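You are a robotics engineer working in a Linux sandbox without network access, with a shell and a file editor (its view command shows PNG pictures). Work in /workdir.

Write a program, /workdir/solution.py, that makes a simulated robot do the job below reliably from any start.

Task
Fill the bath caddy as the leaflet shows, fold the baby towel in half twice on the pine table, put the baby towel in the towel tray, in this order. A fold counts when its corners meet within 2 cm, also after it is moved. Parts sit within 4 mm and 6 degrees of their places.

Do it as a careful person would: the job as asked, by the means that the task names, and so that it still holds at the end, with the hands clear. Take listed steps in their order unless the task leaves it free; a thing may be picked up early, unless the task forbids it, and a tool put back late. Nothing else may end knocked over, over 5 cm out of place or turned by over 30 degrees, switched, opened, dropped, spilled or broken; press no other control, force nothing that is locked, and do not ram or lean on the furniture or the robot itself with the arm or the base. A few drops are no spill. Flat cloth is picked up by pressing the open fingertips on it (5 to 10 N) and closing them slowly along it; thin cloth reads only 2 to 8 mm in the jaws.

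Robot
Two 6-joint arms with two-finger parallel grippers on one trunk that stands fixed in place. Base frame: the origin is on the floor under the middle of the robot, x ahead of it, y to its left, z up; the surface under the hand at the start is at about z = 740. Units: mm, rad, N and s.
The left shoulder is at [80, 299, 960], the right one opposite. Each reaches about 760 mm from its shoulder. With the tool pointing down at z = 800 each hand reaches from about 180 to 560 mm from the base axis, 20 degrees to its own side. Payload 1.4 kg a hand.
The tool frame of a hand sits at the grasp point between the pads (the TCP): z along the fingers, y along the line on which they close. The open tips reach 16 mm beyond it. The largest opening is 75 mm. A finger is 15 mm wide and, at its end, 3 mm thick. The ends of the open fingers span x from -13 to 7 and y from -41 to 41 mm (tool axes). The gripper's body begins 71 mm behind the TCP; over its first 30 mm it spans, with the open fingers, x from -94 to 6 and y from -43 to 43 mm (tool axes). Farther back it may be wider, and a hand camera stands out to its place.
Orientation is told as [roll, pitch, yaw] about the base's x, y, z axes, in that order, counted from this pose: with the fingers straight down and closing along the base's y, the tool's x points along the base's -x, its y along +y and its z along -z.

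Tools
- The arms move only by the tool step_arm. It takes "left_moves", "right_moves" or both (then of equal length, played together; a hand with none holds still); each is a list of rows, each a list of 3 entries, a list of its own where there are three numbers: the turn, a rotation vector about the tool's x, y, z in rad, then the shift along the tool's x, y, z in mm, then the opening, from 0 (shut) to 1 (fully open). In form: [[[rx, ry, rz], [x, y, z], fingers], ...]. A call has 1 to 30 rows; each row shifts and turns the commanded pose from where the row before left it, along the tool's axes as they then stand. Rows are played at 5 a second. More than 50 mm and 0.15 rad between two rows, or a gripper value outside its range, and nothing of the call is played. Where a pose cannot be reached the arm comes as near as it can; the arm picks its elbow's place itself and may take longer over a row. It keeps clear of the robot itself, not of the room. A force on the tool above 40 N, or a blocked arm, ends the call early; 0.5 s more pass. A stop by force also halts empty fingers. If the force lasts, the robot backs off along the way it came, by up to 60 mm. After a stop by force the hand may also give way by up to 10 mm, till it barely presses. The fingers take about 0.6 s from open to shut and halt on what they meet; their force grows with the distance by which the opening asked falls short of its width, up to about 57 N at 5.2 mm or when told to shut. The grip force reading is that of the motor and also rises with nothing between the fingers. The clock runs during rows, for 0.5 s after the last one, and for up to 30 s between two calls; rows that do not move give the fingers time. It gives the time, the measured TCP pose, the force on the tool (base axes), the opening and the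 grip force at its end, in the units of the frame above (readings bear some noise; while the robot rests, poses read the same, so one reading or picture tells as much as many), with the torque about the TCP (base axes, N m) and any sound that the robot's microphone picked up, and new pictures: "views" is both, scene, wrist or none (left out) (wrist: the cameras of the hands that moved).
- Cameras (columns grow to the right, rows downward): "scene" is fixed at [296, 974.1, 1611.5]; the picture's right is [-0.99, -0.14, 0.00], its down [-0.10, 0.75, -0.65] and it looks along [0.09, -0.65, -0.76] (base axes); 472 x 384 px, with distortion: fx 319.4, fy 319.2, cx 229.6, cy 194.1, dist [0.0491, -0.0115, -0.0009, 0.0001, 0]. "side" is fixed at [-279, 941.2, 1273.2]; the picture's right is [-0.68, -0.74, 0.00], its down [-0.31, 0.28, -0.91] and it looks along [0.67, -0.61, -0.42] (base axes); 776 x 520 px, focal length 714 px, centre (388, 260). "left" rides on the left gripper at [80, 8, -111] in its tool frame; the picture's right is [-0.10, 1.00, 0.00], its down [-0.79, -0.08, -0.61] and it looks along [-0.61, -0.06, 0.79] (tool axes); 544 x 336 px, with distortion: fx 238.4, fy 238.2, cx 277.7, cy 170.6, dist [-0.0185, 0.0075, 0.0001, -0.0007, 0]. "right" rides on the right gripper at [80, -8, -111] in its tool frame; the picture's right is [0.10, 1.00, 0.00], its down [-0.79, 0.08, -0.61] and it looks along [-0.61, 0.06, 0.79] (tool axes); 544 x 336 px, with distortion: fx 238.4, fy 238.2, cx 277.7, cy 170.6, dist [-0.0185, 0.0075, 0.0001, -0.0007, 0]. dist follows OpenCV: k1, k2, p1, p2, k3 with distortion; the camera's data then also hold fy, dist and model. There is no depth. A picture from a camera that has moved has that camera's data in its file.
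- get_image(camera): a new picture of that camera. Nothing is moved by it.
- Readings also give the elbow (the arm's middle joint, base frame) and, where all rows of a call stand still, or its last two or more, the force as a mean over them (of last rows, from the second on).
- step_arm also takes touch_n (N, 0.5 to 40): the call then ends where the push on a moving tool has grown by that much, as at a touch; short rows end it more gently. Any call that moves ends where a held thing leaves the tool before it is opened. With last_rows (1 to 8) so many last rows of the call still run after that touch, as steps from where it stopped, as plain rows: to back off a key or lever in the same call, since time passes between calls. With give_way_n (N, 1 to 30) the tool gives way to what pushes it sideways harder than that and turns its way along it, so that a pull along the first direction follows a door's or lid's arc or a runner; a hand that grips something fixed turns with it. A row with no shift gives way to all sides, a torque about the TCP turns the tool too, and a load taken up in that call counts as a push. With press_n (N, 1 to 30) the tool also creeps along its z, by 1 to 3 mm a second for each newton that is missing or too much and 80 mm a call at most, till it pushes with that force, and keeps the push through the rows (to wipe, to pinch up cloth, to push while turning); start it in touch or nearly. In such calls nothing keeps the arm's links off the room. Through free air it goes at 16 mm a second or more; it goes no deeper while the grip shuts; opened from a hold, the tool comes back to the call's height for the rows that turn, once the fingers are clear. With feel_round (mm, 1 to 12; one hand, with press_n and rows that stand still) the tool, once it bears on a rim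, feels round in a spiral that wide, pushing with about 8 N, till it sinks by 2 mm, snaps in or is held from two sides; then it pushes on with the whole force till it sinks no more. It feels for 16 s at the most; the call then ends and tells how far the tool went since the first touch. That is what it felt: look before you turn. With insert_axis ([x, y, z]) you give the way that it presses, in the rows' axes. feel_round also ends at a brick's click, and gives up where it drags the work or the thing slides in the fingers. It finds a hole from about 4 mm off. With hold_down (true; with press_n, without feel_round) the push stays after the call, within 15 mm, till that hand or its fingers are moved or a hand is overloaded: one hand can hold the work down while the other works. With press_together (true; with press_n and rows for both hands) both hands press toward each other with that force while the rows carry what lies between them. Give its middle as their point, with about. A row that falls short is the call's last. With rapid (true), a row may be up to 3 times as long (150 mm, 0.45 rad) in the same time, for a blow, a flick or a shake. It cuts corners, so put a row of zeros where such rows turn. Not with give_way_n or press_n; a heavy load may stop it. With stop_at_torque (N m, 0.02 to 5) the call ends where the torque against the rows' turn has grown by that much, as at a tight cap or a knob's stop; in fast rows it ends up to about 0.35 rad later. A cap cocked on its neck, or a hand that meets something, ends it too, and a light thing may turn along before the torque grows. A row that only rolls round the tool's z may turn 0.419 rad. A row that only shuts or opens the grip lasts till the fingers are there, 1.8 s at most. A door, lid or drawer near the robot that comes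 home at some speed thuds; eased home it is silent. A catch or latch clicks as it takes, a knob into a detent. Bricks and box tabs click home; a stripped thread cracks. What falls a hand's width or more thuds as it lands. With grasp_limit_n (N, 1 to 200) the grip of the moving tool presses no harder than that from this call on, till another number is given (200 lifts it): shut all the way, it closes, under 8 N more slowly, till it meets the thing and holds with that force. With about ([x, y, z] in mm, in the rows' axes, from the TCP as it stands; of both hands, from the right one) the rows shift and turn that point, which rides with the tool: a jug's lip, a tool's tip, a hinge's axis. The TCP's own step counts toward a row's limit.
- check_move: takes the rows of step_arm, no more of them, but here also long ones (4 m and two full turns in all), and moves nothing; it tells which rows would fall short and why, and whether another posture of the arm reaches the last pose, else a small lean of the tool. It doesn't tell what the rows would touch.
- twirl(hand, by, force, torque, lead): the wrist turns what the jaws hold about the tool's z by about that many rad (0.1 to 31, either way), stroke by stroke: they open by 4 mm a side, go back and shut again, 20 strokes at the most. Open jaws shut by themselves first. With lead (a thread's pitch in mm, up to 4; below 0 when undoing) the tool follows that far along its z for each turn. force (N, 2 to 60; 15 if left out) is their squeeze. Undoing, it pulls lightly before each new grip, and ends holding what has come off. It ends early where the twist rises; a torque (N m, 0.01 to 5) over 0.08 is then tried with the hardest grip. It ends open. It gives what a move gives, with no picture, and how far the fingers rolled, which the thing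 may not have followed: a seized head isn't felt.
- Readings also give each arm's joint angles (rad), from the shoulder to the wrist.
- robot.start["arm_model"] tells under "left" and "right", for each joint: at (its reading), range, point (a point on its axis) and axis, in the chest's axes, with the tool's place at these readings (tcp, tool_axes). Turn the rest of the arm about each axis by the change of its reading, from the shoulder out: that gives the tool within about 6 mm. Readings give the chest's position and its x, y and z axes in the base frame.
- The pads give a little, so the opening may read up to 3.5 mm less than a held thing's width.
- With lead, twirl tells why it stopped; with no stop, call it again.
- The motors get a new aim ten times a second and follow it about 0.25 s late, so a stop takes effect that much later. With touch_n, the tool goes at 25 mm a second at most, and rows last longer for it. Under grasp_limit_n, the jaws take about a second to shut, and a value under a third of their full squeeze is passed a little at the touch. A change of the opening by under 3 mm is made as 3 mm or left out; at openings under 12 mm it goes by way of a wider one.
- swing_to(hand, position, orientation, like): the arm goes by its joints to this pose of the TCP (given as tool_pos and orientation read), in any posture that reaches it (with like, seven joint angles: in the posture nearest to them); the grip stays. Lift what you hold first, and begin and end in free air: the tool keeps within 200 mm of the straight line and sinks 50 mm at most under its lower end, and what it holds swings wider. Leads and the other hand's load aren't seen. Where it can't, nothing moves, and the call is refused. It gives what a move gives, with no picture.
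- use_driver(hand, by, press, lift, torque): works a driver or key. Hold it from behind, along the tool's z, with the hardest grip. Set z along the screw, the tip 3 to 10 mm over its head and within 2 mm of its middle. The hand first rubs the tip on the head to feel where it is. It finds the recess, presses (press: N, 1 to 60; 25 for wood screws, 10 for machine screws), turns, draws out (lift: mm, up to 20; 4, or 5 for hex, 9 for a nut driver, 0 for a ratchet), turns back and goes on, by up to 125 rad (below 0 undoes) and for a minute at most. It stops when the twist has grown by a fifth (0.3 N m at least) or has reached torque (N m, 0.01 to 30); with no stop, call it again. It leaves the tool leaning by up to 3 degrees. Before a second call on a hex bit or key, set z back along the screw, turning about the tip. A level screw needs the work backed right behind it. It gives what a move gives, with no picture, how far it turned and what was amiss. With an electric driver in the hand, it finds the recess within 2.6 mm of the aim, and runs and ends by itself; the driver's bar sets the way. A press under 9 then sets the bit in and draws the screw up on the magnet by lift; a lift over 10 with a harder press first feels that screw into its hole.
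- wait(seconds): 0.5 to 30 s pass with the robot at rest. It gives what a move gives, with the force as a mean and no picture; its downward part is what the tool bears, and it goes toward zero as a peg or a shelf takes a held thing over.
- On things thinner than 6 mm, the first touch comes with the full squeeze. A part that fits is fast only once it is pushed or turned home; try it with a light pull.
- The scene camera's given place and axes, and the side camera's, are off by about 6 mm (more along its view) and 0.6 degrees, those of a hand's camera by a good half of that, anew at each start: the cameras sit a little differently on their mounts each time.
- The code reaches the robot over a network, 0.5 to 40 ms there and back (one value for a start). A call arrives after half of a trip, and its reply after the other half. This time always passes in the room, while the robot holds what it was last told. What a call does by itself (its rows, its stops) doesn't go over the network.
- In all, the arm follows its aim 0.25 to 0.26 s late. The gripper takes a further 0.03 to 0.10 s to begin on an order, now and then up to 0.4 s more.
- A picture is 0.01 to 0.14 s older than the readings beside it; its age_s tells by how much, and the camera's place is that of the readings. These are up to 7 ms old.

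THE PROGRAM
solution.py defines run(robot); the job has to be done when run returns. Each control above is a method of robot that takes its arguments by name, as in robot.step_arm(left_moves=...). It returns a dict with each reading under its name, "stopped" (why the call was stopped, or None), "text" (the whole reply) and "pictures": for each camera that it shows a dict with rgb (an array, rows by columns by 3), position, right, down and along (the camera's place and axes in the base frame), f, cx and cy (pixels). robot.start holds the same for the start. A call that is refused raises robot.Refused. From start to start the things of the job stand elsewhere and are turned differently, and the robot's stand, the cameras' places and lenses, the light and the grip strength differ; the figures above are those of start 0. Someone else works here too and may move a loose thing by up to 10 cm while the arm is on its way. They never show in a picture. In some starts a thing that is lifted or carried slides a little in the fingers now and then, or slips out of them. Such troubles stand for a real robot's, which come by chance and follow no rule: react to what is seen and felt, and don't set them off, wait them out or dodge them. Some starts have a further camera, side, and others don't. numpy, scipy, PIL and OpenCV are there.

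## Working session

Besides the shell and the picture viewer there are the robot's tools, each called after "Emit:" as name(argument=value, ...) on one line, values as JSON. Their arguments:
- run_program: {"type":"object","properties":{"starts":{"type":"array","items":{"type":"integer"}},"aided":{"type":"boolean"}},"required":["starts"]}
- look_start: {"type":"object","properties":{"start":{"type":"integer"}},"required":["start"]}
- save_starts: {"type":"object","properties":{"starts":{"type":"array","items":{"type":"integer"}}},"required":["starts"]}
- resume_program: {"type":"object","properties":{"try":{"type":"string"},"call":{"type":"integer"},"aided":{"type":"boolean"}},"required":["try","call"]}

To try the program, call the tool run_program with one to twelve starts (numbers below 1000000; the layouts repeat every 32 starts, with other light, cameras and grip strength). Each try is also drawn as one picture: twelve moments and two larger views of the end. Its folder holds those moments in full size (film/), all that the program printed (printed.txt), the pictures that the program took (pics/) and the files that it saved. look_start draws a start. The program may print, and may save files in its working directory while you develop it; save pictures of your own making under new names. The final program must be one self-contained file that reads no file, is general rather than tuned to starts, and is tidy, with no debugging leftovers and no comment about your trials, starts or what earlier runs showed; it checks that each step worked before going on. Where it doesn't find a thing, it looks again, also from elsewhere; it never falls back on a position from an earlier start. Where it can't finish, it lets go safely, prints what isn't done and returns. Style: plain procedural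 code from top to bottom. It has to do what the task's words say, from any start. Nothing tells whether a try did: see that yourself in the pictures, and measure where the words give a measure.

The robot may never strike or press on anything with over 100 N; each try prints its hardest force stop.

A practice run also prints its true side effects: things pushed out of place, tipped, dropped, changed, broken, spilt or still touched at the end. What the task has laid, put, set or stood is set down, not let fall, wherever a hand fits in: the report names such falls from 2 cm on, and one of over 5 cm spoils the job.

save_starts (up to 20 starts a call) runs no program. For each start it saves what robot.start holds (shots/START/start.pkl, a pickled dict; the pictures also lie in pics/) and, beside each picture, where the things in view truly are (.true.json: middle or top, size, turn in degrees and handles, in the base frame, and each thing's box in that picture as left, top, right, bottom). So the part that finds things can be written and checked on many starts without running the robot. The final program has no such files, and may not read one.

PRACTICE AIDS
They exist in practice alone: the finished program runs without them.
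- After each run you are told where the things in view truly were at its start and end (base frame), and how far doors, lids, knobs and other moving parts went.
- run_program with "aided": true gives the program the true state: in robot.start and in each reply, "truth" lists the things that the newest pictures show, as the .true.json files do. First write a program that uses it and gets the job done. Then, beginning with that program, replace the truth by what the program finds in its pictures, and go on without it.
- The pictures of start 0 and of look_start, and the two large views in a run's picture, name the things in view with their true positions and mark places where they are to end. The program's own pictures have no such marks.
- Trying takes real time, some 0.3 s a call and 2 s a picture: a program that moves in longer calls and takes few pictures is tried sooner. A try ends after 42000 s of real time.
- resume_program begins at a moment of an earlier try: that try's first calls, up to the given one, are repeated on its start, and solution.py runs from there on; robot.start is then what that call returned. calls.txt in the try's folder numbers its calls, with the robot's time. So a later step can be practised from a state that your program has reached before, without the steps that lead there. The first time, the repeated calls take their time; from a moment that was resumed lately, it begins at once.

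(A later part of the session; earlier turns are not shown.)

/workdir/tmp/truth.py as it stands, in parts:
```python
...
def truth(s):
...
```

```bash
cd /workdir; ls; ls src dev tmp runs; wc -l src/*; cat src/p0_head.py src/p1_arm.py
```

```text
dev
pics
runs
shots
solution.py
src
start0
tmp
dev:
__pycache__
arm0.py
build.sh
cadfit.py
cam0.py
errfit.py
kin.py
lib.py
t_cal.py
t_err.py
t_err2.py
t_err3.py
tail_geo.py

runs:
003_start9
004_start0
005_start0
006_start0
006_start11
006_start9
007_start2

src:
p0_head.py
p1_arm.py
p2_cam.py

tmp:
a.png
b.png
cad.pkl
k0.py
mont.py
truth.py
   20 src/p0_head.py
  277 src/p1_arm.py
  270 src/p2_cam.py
  567 total
"""Fill the bath caddy, fold the baby towel twice and lay it in the towel tray.

Both arms are first calibrated on the caddy with their hand cameras. After that every
thing is measured in a picture just before it is gripped, in the hand, and in its place.
Units are mm and rad, in the base frame.
"""
from types import SimpleNamespace as Record

import cv2
import numpy as np
from scipy.optimize import least_squares
from scipy.spatial.transform import Rotation

TABLE = 740.0
UP = np.array([0.0, 0.0, 1.0])


class Trouble(Exception):
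    """A step did not work out; the text says why."""


# ---------------------------------------------------------------- kinematics

DOWNWARD = np.diag([-1.0, 1.0, -1.0])
WRIST_TO_TCP = np.array([44.0, 0.0, 166.3])
FOREARM = np.hypot(60.0, 245.0)
JOINT_LOW = np.array([-1.9, -1.535, 0.035, -1.535, -1.535, -2.059])
JOINT_HIGH = np.array([1.9, 2.059, 3.054, 1.535, 1.535, 2.059])


def rot_x(a):
    c, s = np.cos(a), np.sin(a)
    return np.array([[1, 0, 0], [0, c, -s], [0, s, c]])


def rot_y(a):
    c, s = np.cos(a), np.sin(a)
    return np.array([[c, 0, s], [0, 1, 0], [-s, 0, c]])


def rot_z(a):
    c, s = np.cos(a), np.sin(a)
    return np.array([[c, -s, 0], [s, c, 0], [0, 0, 1]])


def rot(vector):
    return cv2.Rodrigues(np.array(vector, float))[0]


def rot_vector(R):
    return Rotation.from_matrix(R).as_rotvec()


def wrap(a, period=2 * np.pi):
    return (a + period / 2) % period - period / 2


def yaw_of(R):
    return np.arctan2(R[1, 0], R[0, 0])


def tool_axes(yaw, lean=0.0):
    """Fingers closing level, across the direction yaw, with their tips leaning toward it."""
    return rot_z(yaw) @ rot_y(-lean) @ DOWNWARD


def shoulder(arm):
    return np.array([60.0, 300.0 * arm.side, 960.0]) + arm.shift


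def heading(arm, point):
    return np.arctan2(point[1] - 300.0 * arm.side, point[0] - 60.0)


def chain(arm, q):
    """The tool's pose, and a point on and the direction of each joint's axis."""
    base = rot_z(q[0])
    upper = base @ rot_y(q[1])
    fore = upper @ rot_y(q[2])
    hand = fore @ rot_y(q[3])
    R = hand @ rot_x(q[4]) @ rot_z(q[5])
    points = shoulder(arm) + np.cumsum(
        [np.zeros(3), base[:, 0] * 20, upper[:, 2] * 264, fore @ [-60, 0, 245], hand[:, 2] * 74, np.zeros(3)], 0)
    axes = np.array([UP, base[:, 1], base[:, 1], base[:, 1], hand[:, 0], R[:, 2]])
    return points[5] + R @ WRIST_TO_TCP, R, points, axes


def forward(arm, q):
    return chain(arm, q)[:2]


def inverse(arm, p, R):
    """Joint angles for a tool pose, or None beyond the arm's length."""
    w = p - R @ WRIST_TO_TCP - shoulder(arm)
    turn = np.arctan2(w[1], w[0])
    M = rot_z(-turn) @ R
    pitch = np.arctan2(M[0, 2], M[2, 2]) % (2 * np.pi)
    N = rot_y(-pitch) @ M
    u, v = np.hypot(w[0], w[1]) - 20 - 74 * np.sin(pitch), w[2] - 74 * np.cos(pitch)
    c = (u * u + v * v - 264 ** 2 - FOREARM ** 2) / (2 * 264 * FOREARM)
    if abs(c) > 1:
        return None
    bend = np.arccos(c)
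    q1 = np.arctan2(u, v) - np.arctan2(FOREARM * np.sin(bend), 264 + FOREARM * np.cos(bend))
    q2 = bend + np.arctan2(60, 245)
    return np.array([turn, q1, q2, pitch - q1 - q2, np.arctan2(-N[1, 2], N[2, 2]), np.arctan2(-N[0, 1], N[0, 0])])


def motors_for(arm, p, R):
    """Motor angles that bring the calibrated tool to a pose, or None."""
    q = inverse(arm, np.asarray(p, float), R)
    return None if q is None else q - arm.offsets


def slack(q):
    """How far a posture is from the ends of the joints and from the stretched elbow."""
    if q is None:
        return -1.0
    return min((q - JOINT_LOW).min(), (JOINT_HIGH - q).min(), (q[2] - 0.42) / 2)


def reaches(arm, p, R, margin=0.04):
    return slack(motors_for(arm, p, R)) > margin


# -------------------------------------------------------------------- motion
# Each joint sticks until its command leads it by a certain angle. That lead is
# added to the commands, and learnt anew from the readings wherever the arm stops.

GEAR_PLAY = np.array([0.35, 0.06, 0.025, 0.06, 0.1, 0.12])
PLAY_ENDS = np.array([0.008, 0.04, 0.03, 0.03, 0.03, 0.03])


def read_pose(reply, hand):
    R = Rotation.from_euler("xyz", reply[hand + "_orientation"]).as_matrix() @ DOWNWARD
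    return np.array(reply[hand + "_tool_pos"], float), R


def take_readings(arm, reply):
    p, R = read_pose(reply, arm.hand)
    arm.q = inverse(arm, p + arm.shift, R)
    arm.width = reply[arm.hand + "_gripper_width"]


def new_arm(robot, hand):
    arm = Record(robot=robot, hand=hand, side=1 if hand == "left" else -1, grip=1.0,
                 offsets=np.zeros(6), shift=np.zeros(3), leads=None)
    take_readings(arm, robot.start)
    arm.command = arm.q.copy()
    p, R = read_pose(robot.start, hand)
    view = view_of(robot.start["pictures"][hand])
    arm.mount = arm.given_mount = (R.T @ (view.p - p), R.T @ view.R)
    return arm


def gear_angles(arm):
    """The motor angles less the play that the motors' pull takes up."""
    return arm.q - GEAR_PLAY * np.clip(arm.command - arm.q, -PLAY_ENDS, PLAY_ENDS)


def tool_pose(arm):
    return forward(arm, gear_angles(arm) + arm.offsets)


def usual_leads(arm, q):
    """The leads at which the joints begin to turn backward (row 0) and forward (row 1)."""
    reach = np.linalg.norm((chain(arm, q)[2][4] - shoulder(arm))[:2])
    band = np.array([6.5, 6 + 0.048 * reach, 21, 22, 20, 18]) * 1e-3
    middle = np.array([0, -4, 1, -2, 0, 0]) * 1e-3
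    return np.array([middle - band, middle + band])


def play(plans, **options):
    """Send lists of (joint command, opening), one list of equal length for each (arm, list) pair."""
    rows = {arm.hand + "_moves": [] for arm, _ in plans}
    sent = []
    for k in range(len(plans[0][1])):
        goals = [np.clip(steps[k][0], JOINT_LOW + 0.002, JOINT_HIGH - 0.002) for _, steps in plans]
        starts = [sent[-1][i] if sent else arm.command for i, (arm, _) in enumerate(plans)]
        parts = 1
        for (arm, _), a, b in zip(plans, starts, goals):
            (pa, Ra), (pb, Rb) = forward(arm, a), forward(arm, b)
            parts = max(parts, int(np.linalg.norm(pb - pa) / 44) + 1, int(np.linalg.norm(rot_vector(Ra.T @ Rb)) / 0.13) + 1)
        for n in range(parts):
            sent.append([a + (b - a) * (n + 1) / parts for a, b in zip(starts, goals)])
            for (arm, steps), a, b in zip(plans, starts, goals):
                (pa, Ra), (pb, Rb) = forward(arm, a + (b - a) * n / parts), forward(arm, a + (b - a) * (n + 1) / parts)
                rows[arm.hand + "_moves"].append(
                    [rot_vector(Ra.T @ Rb).tolist(), (Ra.T @ (pb - pa)).tolist(), float(steps[k][1])])
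    for first in range(0, len(sent), 30):
        reply = plans[0][0].robot.step_arm(**{key: value[first:first + 30] for key, value in rows.items()}, **options)
        last = min(first + 30, len(sent)) - 1
        for i, (arm, _) in enumerate(plans):
            take_readings(arm, reply)
            arm.command, arm.grip = sent[last][i], rows[arm.hand + "_moves"][last][2]
        if reply["stopped"]:
            for arm, _ in plans:
                arm.command, arm.leads = arm.q.copy(), None
            raise Trouble("the arm was stopped: " + str(reply["stopped"]))
    return reply


def with_leads(arm, postures):
    """Commands that make the joints follow a list of postures."""
    lead, at, commands = arm.command - arm.q, arm.q.copy(), []
    for q in postures:
        near = arm.leads is not None and np.abs(q - arm.q).max() < 0.15
        leads = arm.leads if near else usual_leads(arm, q)
        moves = np.abs(q - at) > 0.0012
        lead = np.where(moves, np.where(q > at, leads[1], leads[0]), lead)
        at = np.where(moves, q, at)
        commands.append(at + lead)
    return commands


def learn_leads(arm, before, goal):
    """After a move in free air, each joint that had to turn stands at the edge of its sticking band."""
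    usual = usual_leads(arm, arm.q)
    if arm.leads is None or np.abs(goal - before).max() > 0.15:
        arm.leads = usual.copy()
    lead = arm.command - arm.q
    for j in np.flatnonzero(np.abs(goal - before) > 0.0012):
        way = int(goal[j] > before[j])
        arm.leads[way, j] = np.clip(lead[j], usual[way, j] - 0.02, usual[way, j] + 0.02)


def line(arm, start, end, step, about=np.zeros(3)):
    """Postures on the straight way between two tool poses; about is the tool's point that goes straight."""
    (pa, Ra), (pb, Rb) = start, end
    a, b = pa + Ra @ about, np.asarray(pb, float) + Rb @ about
    turn = rot_vector(Ra.T @ Rb)
    count = int(max(np.linalg.norm(b - a) / step, np.linalg.norm(turn) / (step * 0.004))) + 1
    postures = []
    for k in range(1, count + 1):
        R = Ra @ rot(turn * k / count)
        postures.append(motors_for(arm, a + (b - a) * k / count - R @ about, R))
    if min(slack(q) for q in postures) < -0.02:
        raise Trouble("a pose is out of reach")
    return postures


def follow(arm, postures, rest=1):
    """Run through the postures and come to rest near the last."""
    commands = with_leads(arm, postures)
    far = np.abs(postures[-1] - arm.q).max() > 0.15
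    play([(arm, [(q, arm.grip) for q in commands + commands[-1:] * rest])])
    if far:
        arm.leads = None


def settle(arm, p, R, within=1.0, about=np.zeros(3), tries=8):
    """Correct in small steps till the tool's point about is where the pose puts it. Gives the error left."""
    aim = np.asarray(p, float) + R @ about
    for attempt in range(tries + 1):
        at, axes_now, points, axes = chain(arm, gear_angles(arm) + arm.offsets)
        point = at + axes_now @ about
        miss, twist = aim - point, rot_vector(R @ axes_now.T)
        level = np.linalg.norm(twist) < 0.006 + 0.006 * within
        if attempt == tries or (np.linalg.norm(miss) < within and level):
            return miss
        J = np.vstack([np.cross(axes, point - points).T, axes.T])
        if level:
            step = np.r_[np.linalg.solve(J[:3, :3].T @ J[:3, :3] + 100 * np.eye(3), J[:3, :3].T @ miss), 0, 0, 0]
        else:
            step = np.linalg.solve(J.T @ (J * np.c_[[1, 1, 1, 4e4, 4e4, 4e4]]) + 20 * np.eye(6), J.T @ np.r_[miss, twist * 4e4])
        nudge(arm, step)


def nudge(arm, step):
    """Turn the joints by a small step."""
    if arm.leads is None:
        arm.leads = usual_leads(arm, arm.q)
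    before, lead = arm.q.copy(), arm.command - arm.q
    edge = np.where(step > 0, arm.leads[1], arm.leads[0])
    edge = lead + np.where((edge - lead) * step > 0, 0.9 * (edge - lead), 0)
    command = np.where(np.abs(step) > 0.0005, before + step + edge, arm.command)
    play([(arm, [(command, arm.grip)] * 2)])
    learn_leads(arm, before, before + step)


def move(arm, p, R, within=2.0, step=30.0, about=np.zeros(3)):
    """Go straight to a pose."""
    follow(arm, line(arm, tool_pose(arm), (p, R), step, about))
    return settle(arm, p, R, within, about)


def swing(arm, goal):
    """Go by the joints to a posture."""
    count = int(np.abs(goal - arm.q).max() / 0.09) + 1
    follow(arm, [arm.q + (goal - arm.q) * (k + 1) / count for k in range(count)], rest=3)


def set_fingers(arm, opening, rows=1, **options):
    """Go to an opening in mm, evenly over so many rows."""
    grips = np.linspace(min(arm.grip, max(arm.width, opening) / 75), opening / 75, rows + 1)[1:].clip(0, 1)
    play([(arm, [(arm.command, g) for g in [*grips, grips[-1]]])], **options)
```

```bash
cd /workdir; cat src/p2_cam.py; cat dev/tail_geo.py; cat dev/build.sh
```

```text
# ------------------------------------------------------------------- cameras

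def view_of(picture):
    u, _, vt = np.linalg.svd(np.array([picture["right"], picture["down"], picture["along"]], float).T)
    return Record(rgb=np.ascontiguousarray(picture["rgb"]), p=np.array(picture["position"], float), R=u @ vt,
                  focal=np.array([picture["f"], picture.get("fy", picture["f"])], float),
                  centre=np.array([picture["cx"], picture["cy"]], float),
                  dist=np.array(picture.get("dist", np.zeros(5)), float),
                  hidden=np.zeros(picture["rgb"].shape[:2], bool))


def project(view, points, pose=None):
    """Pixels of points; those behind or far beside the camera land far outside the picture."""
    p, R = pose or (view.p, view.R)
    local = (np.reshape(points, (-1, 3)) - p) @ R
    depth = np.maximum(local[:, 2], 1.0)
    x, y = local[:, 0] / depth, local[:, 1] / depth
    k1, k2, p1, p2 = view.dist[:4]
    r2 = np.minimum(x * x + y * y, 2.5)
    k = 1 + k1 * r2 + k2 * r2 * r2
    xy = np.c_[x * (k + 2 * p1 * y.clip(-2, 2) + 2 * p2 * x.clip(-2, 2)) + p2 * r2,
               y * (k + 2 * p1 * y.clip(-2, 2) + 2 * p2 * x.clip(-2, 2)) + p1 * r2]
    return xy.clip(-30, 30) * view.focal + view.centre


def on_level(view, pixels, z):
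    """Where the rays through pixels meet the height z."""
    K = np.array([[view.focal[0], 0, view.centre[0]], [0, view.focal[1], view.centre[1]], [0, 0, 1]])
    xy = cv2.undistortPoints(np.reshape(pixels, (-1, 1, 2)).astype(float), K, view.dist)[:, 0]
    rays = np.c_[xy, np.ones(len(xy))] @ view.R.T
    return view.p + rays * ((z - view.p[2]) / np.minimum(rays[:, 2], -0.02))[:, None]


def sample(image, pixels):
    """Values of a float image between its pixels."""
    grid = np.reshape(pixels, (len(pixels), -1, 2)).astype(np.float32)
    values = cv2.remap(image, grid[..., 0], grid[..., 1], cv2.INTER_LINEAR, borderMode=cv2.BORDER_REPLICATE)
    return values.reshape(np.shape(pixels)[:-1] + image.shape[2:])


def in_sight(view, pixels, border=3):
    height, width = view.hidden.shape
    col, row = np.moveaxis(np.asarray(pixels), -1, 0)
    inside = (col >= border) & (col < width - border) & (row >= border) & (row < height - border)
    return inside & ~view.hidden[row.clip(0, height - 1).astype(int), col.clip(0, width - 1).astype(int)]


def from_above(view, image, centre, size, z, scale):
    """The image as a map of the level z (rows along y, columns along x), and where that is in sight."""
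    x, y = np.meshgrid(*(centre[k] + (np.arange(int(size[k] / scale)) - (int(size[k] / scale) - 1) / 2) * scale for k in (0, 1)))
    pixels = project(view, np.stack([x, y, np.full_like(x, z)], -1)).reshape(*x.shape, 2)
    return sample(image, pixels), in_sight(view, pixels, 1)


def gripper_mask(rgb):
    """The pixels of the black gripper, which reaches into the picture from below."""
    soft = cv2.GaussianBlur(rgb, (5, 5), 0).astype(np.float32)
    light, spread = soft.max(2), soft.max(2) - soft.min(2)
    limit = 0.42 * np.percentile(light[:len(light) // 2], 70)
    dark = cv2.morphologyEx(((light < limit) & (spread < 0.45 * limit)).astype(np.uint8), cv2.MORPH_OPEN, np.ones((3, 3)))
    labels = cv2.connectedComponents(dark)[1]
    counts = np.bincount(labels[-30:, labels.shape[1] // 3:-labels.shape[1] // 3].ravel(), minlength=2)
    return cv2.dilate((labels == counts[1:].argmax() + 1).astype(np.uint8), np.ones((7, 7))) > 0


def look(arm):
    """A new picture of the hand's camera, with its calibrated pose."""
    view = view_of(arm.robot.get_image(camera=arm.hand)["pictures"][arm.hand])
    R = view.R @ arm.given_mount[1].T
    arm.q = inverse(arm, view.p - R @ arm.given_mount[0] + arm.shift, R)
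    view.angles, view.tool = gear_angles(arm), tool_pose(arm)
    view.p, view.R = view.tool[0] + view.tool[1] @ arm.mount[0], view.tool[1] @ arm.mount[1]
    view.hidden = gripper_mask(view.rgb)
    return view


def shifted(pose, change):
    """A pose moved by change: a shift, and a turn in mrad about its own origin."""
    return pose[0] + change[:3], rot(np.multiply(change[3:6], 1e-3)) @ pose[1]


def robust_step(J, residuals, scale, prior, prior_offset):
    """The Gauss-Newton step under a Cauchy loss, and its information matrix."""
    step = np.zeros(J.shape[1])
    for _ in range(6):
        weights = 1 / (1 + ((residuals + J @ step) / scale) ** 2) / scale ** 2
        information = J.T @ (J * weights[:, None])
        step = -np.linalg.solve(information + prior, J.T @ (weights * residuals) + prior @ prior_offset)
    return step, information


def strongest(profiles, offsets):
    """The place and height of each profile's peak; the height is 0 where it lies at an end."""
    best = profiles.argmax(1)
    k, i = best.clip(1, len(offsets) - 2), np.arange(len(best))
    a, b, c = profiles[i, k - 1], profiles[i, k], profiles[i, k + 1]
    place = offsets[k] + (offsets[1] - offsets[0]) * np.clip((a - c) / (2 * (a - 2 * b + c) - 1e-6), -1, 1)
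    return place, np.where(best == k, b, 0)


# ----------------------------------------------------------------- the caddy
# Its frame: the middle of its foot, x toward the small holes, y toward the bottles' row.

CADDY_HOLES = [(-101, 40, 21), (-45, 40, 19.5), (11, 40, 18), (67, 40, 16), (116, 37, 7.25), (116, -35, 8.25)]


def caddy_edges():
    """Points on the caddy's upper edges, the way to their bright side, and the walls that must face away."""
    points, bright, wall = [], [], []
    for x, y, radius in CADDY_HOLES:
        for a in np.linspace(0, 2 * np.pi, 24 if radius > 10 else 14, endpoint=False):
            points.append([x + radius * np.cos(a), y + radius * np.sin(a), 40])
            bright.append([np.cos(a), np.sin(a), 0])
            wall.append(0)
    for a, b, z, toward, low in [((-133, 71), (133, 71), 40, (0, -1), 0), ((133, -71), (133, 71), 40, (-1, 0), 0),
                                 ((-133, 9), (-133, 71), 40, (1, 0), 0), ((99, -71), (133, -71), 40, (0, 1), 0),
                                 ((-123, 9), (91, 9), 40, (0, 1), 0), ((99, -71), (99, 9), 40, (1, 0), 0),
                                 ((-133, -70.5), (91, -70.5), 33, (0, 1), 1), ((-132.7, -70), (-132.7, -3), 33, (1, 0), 1)]:
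        for t in np.linspace(0.06, 0.94, int(np.hypot(*np.subtract(a, b)) / 6.5)):
            points.append([*np.add(np.multiply(a, 1 - t), np.multiply(b, t)), z])
            bright.append([*toward, 0])
            wall.append(low)
    return np.array(points, float), np.array(bright, float), np.array(wall, bool)


CADDY_EDGES = caddy_edges()


def fit_caddy(view, pose, spread, searches):
    """Fit the caddy's edges from a guess of its pose, whose six errors are about spread (mm, mrad).
    Gives the pose, the share of the edges in sight that agree, their number and the fit's information."""
    points, bright, low_wall = CADDY_EDGES
    image = cv2.GaussianBlur(view.rgb.min(2).astype(np.float32), (0, 0), 0.7)
    prior = np.diag(np.r_[1 / np.square(spread), 6.0])
    change = np.zeros(7)
    for search in searches:
        p, R = shifted(pose, change)
        world, toward = points @ R.T + p, bright @ R.T
        pixels = project(view, world)
        along = project(view, world + 0.2 * np.cross(toward, R[:, 2])) - pixels
        along /= np.linalg.norm(along, axis=1)[:, None] + 1e-9
        normal = np.c_[-along[:, 1], along[:, 0]]
        normal *= np.sign(((project(view, world + 0.2 * toward) - pixels) * normal).sum(1))[:, None]
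        offsets = np.arange(-search - 1, search + 1.01, 0.25)
        spots = pixels[:, None] + offsets[:, None] * normal[:, None]
        profiles = sum(sample(image, spots + k * along[:, None]) for k in (-1, 0, 1)) / 3
        found, contrast = strongest(profiles[:, 8:] - profiles[:, :-8], offsets[4:-4])
        seen = in_sight(view, pixels, 5) & (~low_wall | (((view.p - world) * toward).sum(1) > 0))
        good = seen & (contrast > 12)
        if good.sum() < 25:
            return pose, 0.0, 0, np.zeros((6, 6))
        columns = [((project(view, points[good] @ Rk.T + pk) - pixels[good]) * normal[good]).sum(1) / 0.05
                   for pk, Rk in (shifted(pose, change + 0.05 * e) for e in np.eye(7)[:6])]
        J = np.column_stack(columns + [np.ones(good.sum())])
        step, information = robust_step(J, change[6] - found[good], max(search / 4, 0.4), prior, change)
        residuals = change[6] - found[good] + J @ step
        change += step
    information = information[:6, :6] - np.outer(information[:6, 6], information[6, :6]) / (information[6, 6] + 6)
    agree = int((np.abs(residuals) < 0.7).sum())
    return shifted(pose, change), agree / seen.sum(), agree, information


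def caddy_candidates(view, centre, size, yaws):
    """Poses at which a map of the picture looks like the caddy's top, best first."""
    white = cv2.GaussianBlur(view.rgb.min(2).astype(np.float32), (0, 0), 0.8)
    chart, seen = from_above(view, white, centre, size, TABLE + 40, 3.0)
    if seen.sum() < 2000:
        return []
    chart = np.where(seen, np.maximum(chart, 0.8 * np.median(chart[seen])), np.median(chart[seen])).astype(np.float32)
    found = []
    for yaw in yaws:
        def corners(points):
            return np.int32((np.array(points) @ rot_z(yaw)[:2, :2].T / 3 + 55) * 16)
        template = np.zeros((111, 111), np.float32)
        cv2.fillPoly(template, [corners([(-133, 71), (133, 71), (133, -71), (-133, -71)])], 0.6, shift=4)
        cv2.fillPoly(template, [corners([(-133, 71), (133, 71), (133, -71), (99, -71), (99, 9), (-133, 9)])], 1, shift=4)
        for x, y, radius in CADDY_HOLES:
            cv2.circle(template, corners([(x, y)])[0].tolist(), int(radius * 16 / 3), 0, -1, shift=4)
        _, score, _, (col, row) = cv2.minMaxLoc(cv2.matchTemplate(chart, cv2.GaussianBlur(template, (0, 0), 1), cv2.TM_CCOEFF_NORMED))
        xy = centre[:2] + (np.array([col, row]) + 55 - (np.array(chart.shape[::-1]) - 1) / 2) * 3
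        found.append((score, (np.r_[xy, TABLE], rot_z(yaw))))
    return [pose for score, pose in sorted(found, key=lambda item: -item[0]) if score > 0.3]


def search_caddy(view, centre, size, yaws, spread):
    """The best fit of the caddy within a part of the table, or None."""
    fits = [fit_caddy(view, pose, spread, (12, 9, 6, 6, 4, 3, 2, 2)) for pose in caddy_candidates(view, centre, size, yaws)[:5]]
    fits = [fit for fit in fits if fit[1] > 0.6 and fit[2] > 110]
    return max(fits, key=lambda fit: fit[2]) if fits else None


# --------------------------------------------------------------- calibration

def solve_calibration(arm, shots, caddy, caddy_spread):
    """Set the joint offsets, the shoulder's shift and the camera's mount that best explain the
    caddy's fits in shots. Gives the caddy's pose."""
    arm.shift = np.zeros(3)
    working = [inverse(arm, shoulder(arm) + [x, 0, -150], tool_axes(0, 0.1)) for x in (300, 400)]

    def unpack(x):
        mount = (arm.given_mount[0] + x[9:12], rot(x[12:15] * 1e-3) @ arm.given_mount[1])
        return x[:6] * 1e-3, x[6:9], mount, shifted(caddy, [x[15], x[16], 0, 0, 0, x[17]])

    def residuals(x):
        offsets, shift, mount, (p, R) = unpack(x)
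        out = [x[:6] / [15, 12, 15, 80, 50, 50], shift / 25, x[9:12] / 3.5, x[12:15] / 6.5, x[15:] / caddy_spread]
        out += [(forward(arm, q + offsets)[0] + shift - forward(arm, q)[0]) / 7 for q in working]
        for view, (seen_p, seen_R), weight in shots:
            tool_p, tool_R = forward(arm, view.angles + offsets)
            turn = tool_R @ mount[1] @ view.R.T
            miss = tool_p + shift + tool_R @ mount[0] + turn @ (seen_p - view.p) - p
            out.append(weight @ np.r_[miss, 1e3 * rot_vector(turn @ seen_R @ R.T)])
        return np.concatenate(out)

    arm.offsets, arm.shift, arm.mount, caddy = unpack(least_squares(residuals, np.zeros(18), loss="soft_l1", f_scale=2.0).x)
    return caddy


def calibration_postures(arm, caddy, count):
    """Postures, as unlike each other as can be, from which the hand's camera sees the caddy."""
    random, found = np.random.default_rng(0), []
    for _ in range(3000):
        turn = heading(arm, caddy[0])
        R = rot_z(turn) @ rot_y(-random.uniform(-0.1, 0.9)) @ rot_x(random.uniform(-0.35, 0.35)) @ tool_axes(random.uniform(-1.3, 1.3))
        p = caddy[0] + 30 * UP - R @ (random.uniform(230, 400 - 70 * min(arm.side, 0)) * np.array([-0.3, 0, 0.95]) + arm.mount[0])
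        q = motors_for(arm, p, R)
        camera = p + R @ arm.mount[0]
        if (slack(q) > 0.08 and 1.2 < q[2] < 2.3 and min(p[2], camera[2] - 20) > 925 and 230 < p[0] < caddy[0][0] + 30
                and camera[0] > 190 and (p[1] > 150 if arm.side > 0 else p[1] < 230)):
            found.append(q)
    chosen = [arm.q]
    while found and len(chosen) <= count:
        gaps = np.linalg.norm((np.array(found)[:, None] - chosen) * [2, 1.5, 1, 1, 1.5, 0.6], axis=2).min(1)
        chosen.append(found.pop(gaps.argmax()))
    ordered = [chosen.pop(0)]
    while chosen:
        ordered.append(chosen.pop(int(np.argmin([np.abs(q - ordered[-1]).max() for q in chosen]))))
    return ordered[1:]


def calibrate(arm, caddy, caddy_spread, count):
    """Calibrate the arm from several pictures of the caddy. Gives the caddy's pose."""
    shots, guess = [], caddy
    for q in calibration_postures(arm, caddy, count + 4):
        swing(arm, q)
        view = look(arm)
        fit = fit_caddy(view, guess, [10, 10, 10, 30, 30, 30], (10, 6, 4, 2, 2)) if len(shots) > 1 else None
        if fit is None or fit[1] < 0.7 or fit[2] < 110:
            fit = search_caddy(view, guess[0], (560, 560), yaw_of(guess[1]) + np.radians([-8, -4, 0, 4, 8]), [30, 30, 25, 90, 90, 90])
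        if fit is not None:
            doubt = np.linalg.inv(fit[3] + 1e-6 * np.eye(6)) + np.diag(np.square([0.5, 0.5, 0.4, 1.5, 1.5, 1.5]))
            shots.append((view, fit[0], np.linalg.cholesky(np.linalg.inv(doubt)).T))
            guess = solve_calibration(arm, shots, caddy, caddy_spread)
        if len(shots) == count:
            break
    if len(shots) < 3:
        raise Trouble("the " + arm.hand + " hand's camera did not see the caddy well enough")
    return guess


def find_caddy(arm):
    """Look for the caddy from above, from one place after another."""
    for x, y in [(400, 350), (450, 250), (450, 480), (330, 350), (500, 350)]:
        swing(arm, motors_for(arm, [x, y, 1000], tool_axes(0, 0.1 + max(x - 420, 0) * 0.003)))
        fit = search_caddy(look(arm), np.array([500, y]), (760, 860), np.radians(np.arange(0, 360, 6)), [30, 30, 25, 90, 90, 90])
        if fit is not None:
            return np.r_[fit[0][0][:2], TABLE], rot_z(yaw_of(fit[0][1]))
    raise Trouble("the caddy was not found")

import pickle,time
np.set_printoptions(precision=1,suppress=True,linewidth=200)
def run(robot):
    f=open('log.txt','w');P=lambda *a:print(*a,file=f,flush=True)
    L,Rt=new_arm(robot,'left'),new_arm(robot,'right')
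    swing(Rt,motors_for(Rt,[300,-330,1000],tool_axes(0,.1)))
    cad=find_caddy(L);cad=calibrate(L,cad,[100,100,300],8)
    T=robot.start['truth'];tc=[t for t in T if t['name']=='bath caddy'][0]
    d=cad[0]-np.r_[tc['centre'][:2],TABLE];P('cal',L.offsets*1e3,L.shift,L.mount[0],d)
    out={'cad':cad,'T':T,'views':[],'grip':[],'mount':L.mount}
    rng=np.random.default_rng(0)
    for t in T:
        if t['name'] in('bath caddy','baby towel','pine table','towel tray','brush block','slotted block','caddy leaflet'): continue
        c=np.array(t['centre'])+d;n=0;qs=[]
        for k in range(600):
            R=tool_axes(heading(L,c)+rng.uniform(-1.9,1.9),rng.uniform(-.3,1.0))
            R=rot_z(heading(L,c))@rot_y(-rng.uniform(0,.6))@rot_z(-heading(L,c))@R
            p=c-R@(rng.uniform(160,230)*np.array([-.33,0,.94])+L.mount[0]);q=motors_for(L,p,R);cam=p+R@L.mount[0]
            if slack(q)>.1 and q[2]>1.1 and p[2]>900 and cam[2]>905 and p[0]<640 and min(cam[0],p[0])>190: qs.append(q)
        ch=[qs.pop()] if qs else []
        while qs and len(ch)<4: ch.append(qs.pop(int(np.linalg.norm(np.array(qs)[:,None]-ch,axis=2).min(1).argmax())))
        for q in ch:
            p,R=forward(L,q+L.offsets);mid=(L.q+q)/2
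            if forward(L,mid)[0][2]<930:
                pm,Rm=forward(L,mid);qm=inverse(L,np.r_[pm[:2],950],Rm)
                if slack(qm)>0: swing(L,qm)
            swing(L,q);t0=robot.get_image(camera='left')['t'] if 0 else 0
            n0=[0];old=globals()['nudge']
            def cnt(a,s): n0[0]+=1;old(a,s)
            globals()['nudge']=cnt;e=settle(L,p,R,.4,tries=12);globals()['nudge']=old;P(t['name'],n0,e,rot_vector(R@tool_pose(L)[1].T)*1e3)
            out['views'].append((t['name'],look(L)))
    for yaw in(0,.8,1.6,-.8,-1.6):
        swing(L,motors_for(L,[260,600,960],tool_axes(yaw+.9,0)));v=view_of(robot.get_image(camera='side')['pictures']['side']);out['grip'].append((tool_pose(L),v))
    for g in(50,25,0):
        set_fingers(L,g,2);out['grip'].append((L.width,look(L)))
    pickle.dump(out,open('log.pkl','wb'))
#!/bin/bash
# build.sh [tail files...] : concatenates src parts and dev tails into solution.py
cd /workdir; cat src/p*.py "$@" > solution.py; python3 -c "import ast;ast.parse(open('/workdir/solution.py').read())"; cat src/p*.py > dev/lib.py
```

```bash
cd /workdir; cat runs/007_start2/log.txt; cat tmp/truth.py tmp/mont.py; ls runs/007_start2 runs/007_start2/pics | head -80; python3 -c "
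import sys;sys.path.insert(0,'tmp')
from truth import *
import json
for t in truth(2): print(json.dumps(t))
" | cut -c1-600
```

```text
cal [  0.7   1.5  -7.1  54.2  61.  -10.3] [10.4 10.  -0.3] [  83.1    9.8 -109.1] [0.8 0.2 0. ]
bath foam bottle [12] [-1.2  0.  -2.8] [-2.1  8.3 -0.4]
bath foam bottle [12] [1.8 0.3 1.5] [ 4.5 -5.8  3.3]
bath foam bottle [12] [-0.4 -0.3 -0.7] [-3.8  6.6 -1.7]
bath foam bottle [12] [ 0.4 -0.2 -0.8] [-1.5  6.7 -2.5]
baby hairbrush [12] [1.  0.3 0.4] [ 3.6 -1.1 -7.9]
baby hairbrush [12] [ 0.9 -1.1  0.7] [-0.7  0.3  0.2]
baby hairbrush [12] [-0.1 -0.4 -1.7] [-0.6  2.6  5.5]
baby hairbrush [12] [-1.1  0.5 -1.4] [0.1 7.6 1.4]
bath thermometer [12] [ 0.5 -0.2  0.8] [-1.2 -3.9 -1.8]
bath thermometer [2] [ 0.2 -0.1  0.3] [-4.8  0.   3.2]
bath thermometer [12] [ 0.  -0.1 -0.6] [1.1 3.6 5.2]
import json,os,pickle,numpy as np
def truth(s):
    th={}
    for c in ['scene','side','left','right']:
        f=f'/workdir/shots/{s}/pics/000_{c}.true.json'
        if os.path.exists(f):
            for t in json.load(open(f))['things']:
                key=t['name']
                if key=='caddy divider':
                    th.setdefault('divs',{})[tuple(t['centre'])]=t; continue
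                th.setdefault(key,t)
    return th
def start(s): return pickle.load(open(f'/workdir/shots/{s}/start.pkl','rb'))
import cv2,sys,numpy as np
def mont(ims,cols,w=None):
    if w is None: w=max(i.shape[1] for i in ims)
    ims=[cv2.resize(i,(w,int(i.shape[0]*w/i.shape[1])),interpolation=cv2.INTER_AREA if i.shape[1]>w else cv2.INTER_CUBIC) for i in ims]
    h=max(i.shape[0] for i in ims)
    rows=(len(ims)+cols-1)//cols
    o=np.zeros((rows*h,cols*w,3),np.uint8)
    for k,i in enumerate(ims): o[k//cols*h:k//cols*h+i.shape[0],k%cols*w:k%cols*w+w]=i
    return o
if __name__=='__main__':
    out,cols,w=sys.argv[1],int(sys.argv[2]),int(sys.argv[3])
    ims=[]
    for f in sys.argv[4:]:
        i=cv2.imread(f)
        i=cv2.resize(i,(w,int(i.shape[0]*w/i.shape[1])),interpolation=cv2.INTER_AREA if i.shape[1]>w else cv2.INTER_CUBIC)
        cv2.putText(i,'/'.join(f.split('/')[-3:]),(3,14),0,0.45,(0,0,255),1); ims.append(i)
    cv2.imwrite(out,mont(ims,cols,w))
runs/007_start2:
calls.txt
film
film.png
log.pkl
log.txt
pics
printed.txt
solution.py

runs/007_start2/pics:
000_left.json
000_left.png
000_right.json
000_right.png
000_scene.json
000_scene.png
000_side.json
000_side.png
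004_left.json
004_left.png
006_left.json
006_left.png
009_left.json
009_left.png
011_left.json
011_left.png
014_left.json
014_left.png
016_left.json
016_left.png
019_left.json
019_left.png
021_left.json
021_left.png
024_left.json
024_left.png
040_left.json
040_left.png
058_left.json
058_left.png
076_left.json
076_left.png
094_left.json
094_left.png
112_left.json
112_left.png
129_left.json
129_left.png
146_left.json
146_left.png
163_left.json
163_left.png
179_left.json
179_left.png
185_left.json
185_left.png
202_left.json
202_left.png
204_side.json
204_side.png
206_side.json
206_side.png
208_side.json
208_side.png
211_side.json
211_side.png
213_side.json
213_side.png
215_left.json
215_left.png
217_left.json
217_left.png
219_left.json
219_left.png
"bath caddy"
"bath foam bottle"
"shampoo bottle"
"body milk bottle"
"massage oil bottle"
"divs"
"baby soap"
"cream jar"
"little duck"
"baby hairbrush"
"bath thermometer"
"baby towel"
"pine table"
"towel tray"
"slotted block"
```

View /workdir/start0/pics/000_side.png

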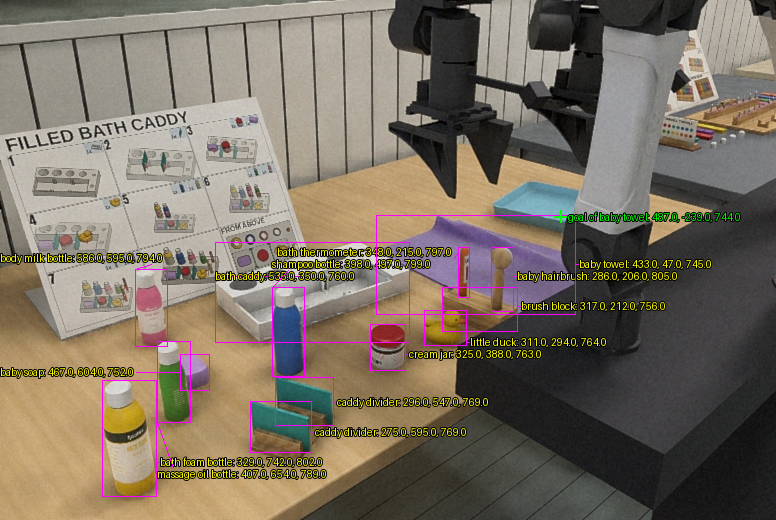

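```bash
cd /workdir; python3 -c "
import sys;sys.path.insert(0,'tmp')
from truth import *
import json
for k,t in truth(2).items(): print(k,json.dumps(t if k!='divs' else list(t.values()))[:700])
"; cd runs/007_start2/pics; python3 /workdir/tmp/mont.py /workdir/tmp/a.png 3 544 040_left.png 058_left.png 076_left.png 094_left.png 112_left.png 129_left.png 146_left.png 163_left.png 179_left.png 185_left.png 202_left.png 219_left.png
```

```text
bath caddy {"name": "bath caddy", "centre": [464.0, 318.0, 760.0], "size": [266.0, 142.0, 40.0], "yaw": -92.0, "tilt": 0, "foot_top_z": [740.0, 780.0], "box": [184, 189, 277, 278]}
bath foam bottle {"name": "bath foam bottle", "centre": [516.0, 555.0, 802.0], "size": [40.0, 40.0, 125.0], "yaw": -66.0, "tilt": 0, "foot_top_z": [740.0, 865.0], "box": [271, 281, 290, 306]}
shampoo bottle {"name": "shampoo bottle", "centre": [469.0, 700.0, 799.0], "size": [37.0, 37.0, 118.0], "yaw": 146.0, "tilt": 0, "foot_top_z": [740.0, 858.0], "box": [324, 308, 347, 330]}
body milk bottle {"name": "body milk bottle", "centre": [608.0, 455.0, 794.0], "size": [34.0, 34.0, 108.0], "yaw": -162.0, "tilt": 0, "foot_top_z": [740.0, 848.0], "box": [224, 282, 237, 303]}
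massage oil bottle {"name": "massage oil bottle", "centre": [320.0, 694.0, 789.0], "size": [30.0, 30.0, 98.0], "yaw": 178.0, "tilt": 0, "foot_top_z": [740.0, 838.0], "box": [353, 266, 374, 287]}
divs [{"name": "caddy divider", "centre": [361.0, 597.0, 769.0], "size": [4.0, 74.0, 46.0], "yaw": -87.0, "tilt": 0, "foot_top_z": [746.0, 792.0]}, {"name": "caddy divider", "centre": [364.0, 545.0, 769.0], "size": [4.0, 74.0, 46.0], "yaw": -87.0, "tilt": 0, "foot_top_z": [746.0, 792.0], "box": [529, 161, 557, 192]}]
baby soap {"name": "baby soap", "centre": [285.0, 625.0, 752.0], "size": [52.0, 36.0, 24.0], "yaw": -90.0, "tilt": 0, "foot_top_z": [740.0, 764.0], "box": [335, 248, 356, 266]}
cream jar {"name": "cream jar", "centre": [309.0, 470.0, 763.0], "size": [46.0, 46.0, 47.0], "yaw": -91.0, "tilt": 0, "foot_top_z": [740.0, 787.0], "box": [292, 218, 308, 238]}
little duck {"name": "little duck", "centre": [300.0, 370.0, 764.0], "size": [51.0, 38.0, 49.0], "yaw": 152.0, "tilt": 0, "foot_top_z": [740.0, 789.0], "box": [268, 201, 286, 215]}
baby hairbrush {"name": "baby hairbrush", "centre": [275.0, 222.0, 805.0], "size": [20.0, 28.0, 120.0], "yaw": -104.0, "tilt": 0, "foot_top_z": [745.0, 865.0], "box": [243, 157, 253, 178]}
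bath thermometer {"name": "bath thermometer", "centre": [336.0, 210.0, 797.0], "size": [13.0, 13.0, 104.0], "yaw": -104.0, "tilt": 0, "foot_top_z": [745.0, 849.0], "box": [230, 170, 234, 186]}
baby towel {"name": "baby towel", "centre": [433.0, 31.0, 745.0], "corners": [[602.0, 152.0, 743.0], [263.0, 159.0, 743.0], [266.0, -101.0, 743.0], [602.0, -75.0, 743.0]], "top_z": 770.0, "own_corners": [[263.0, 159.0, 743.0], [266.0, -101.0, 743.0], [602.0, -75.0, 743.0], [602.0, 152.0, 743.0]], "lies_open": 0.94, "box": [118, 131, 236, 231]}
pine table {"name": "pine table", "top": [595.0, 200.0, 740.0], "size": [1380.0, 780.0], "yaw": -90.0}
towel tray {"name": "towel tray", "top": [483.0, -239.0, 744.0], "size": [176.0, 216.0], "yaw": -100.0}
slotted block {"name": "slotted block", "centre": [363.0, 571.0, 750.0], "size": [90.0, 60.0, 20.0], "yaw": -87.0, "tilt": 0, "foot_top_z": [740.0, 760.0], "box": [297, 248, 334, 282]}
```

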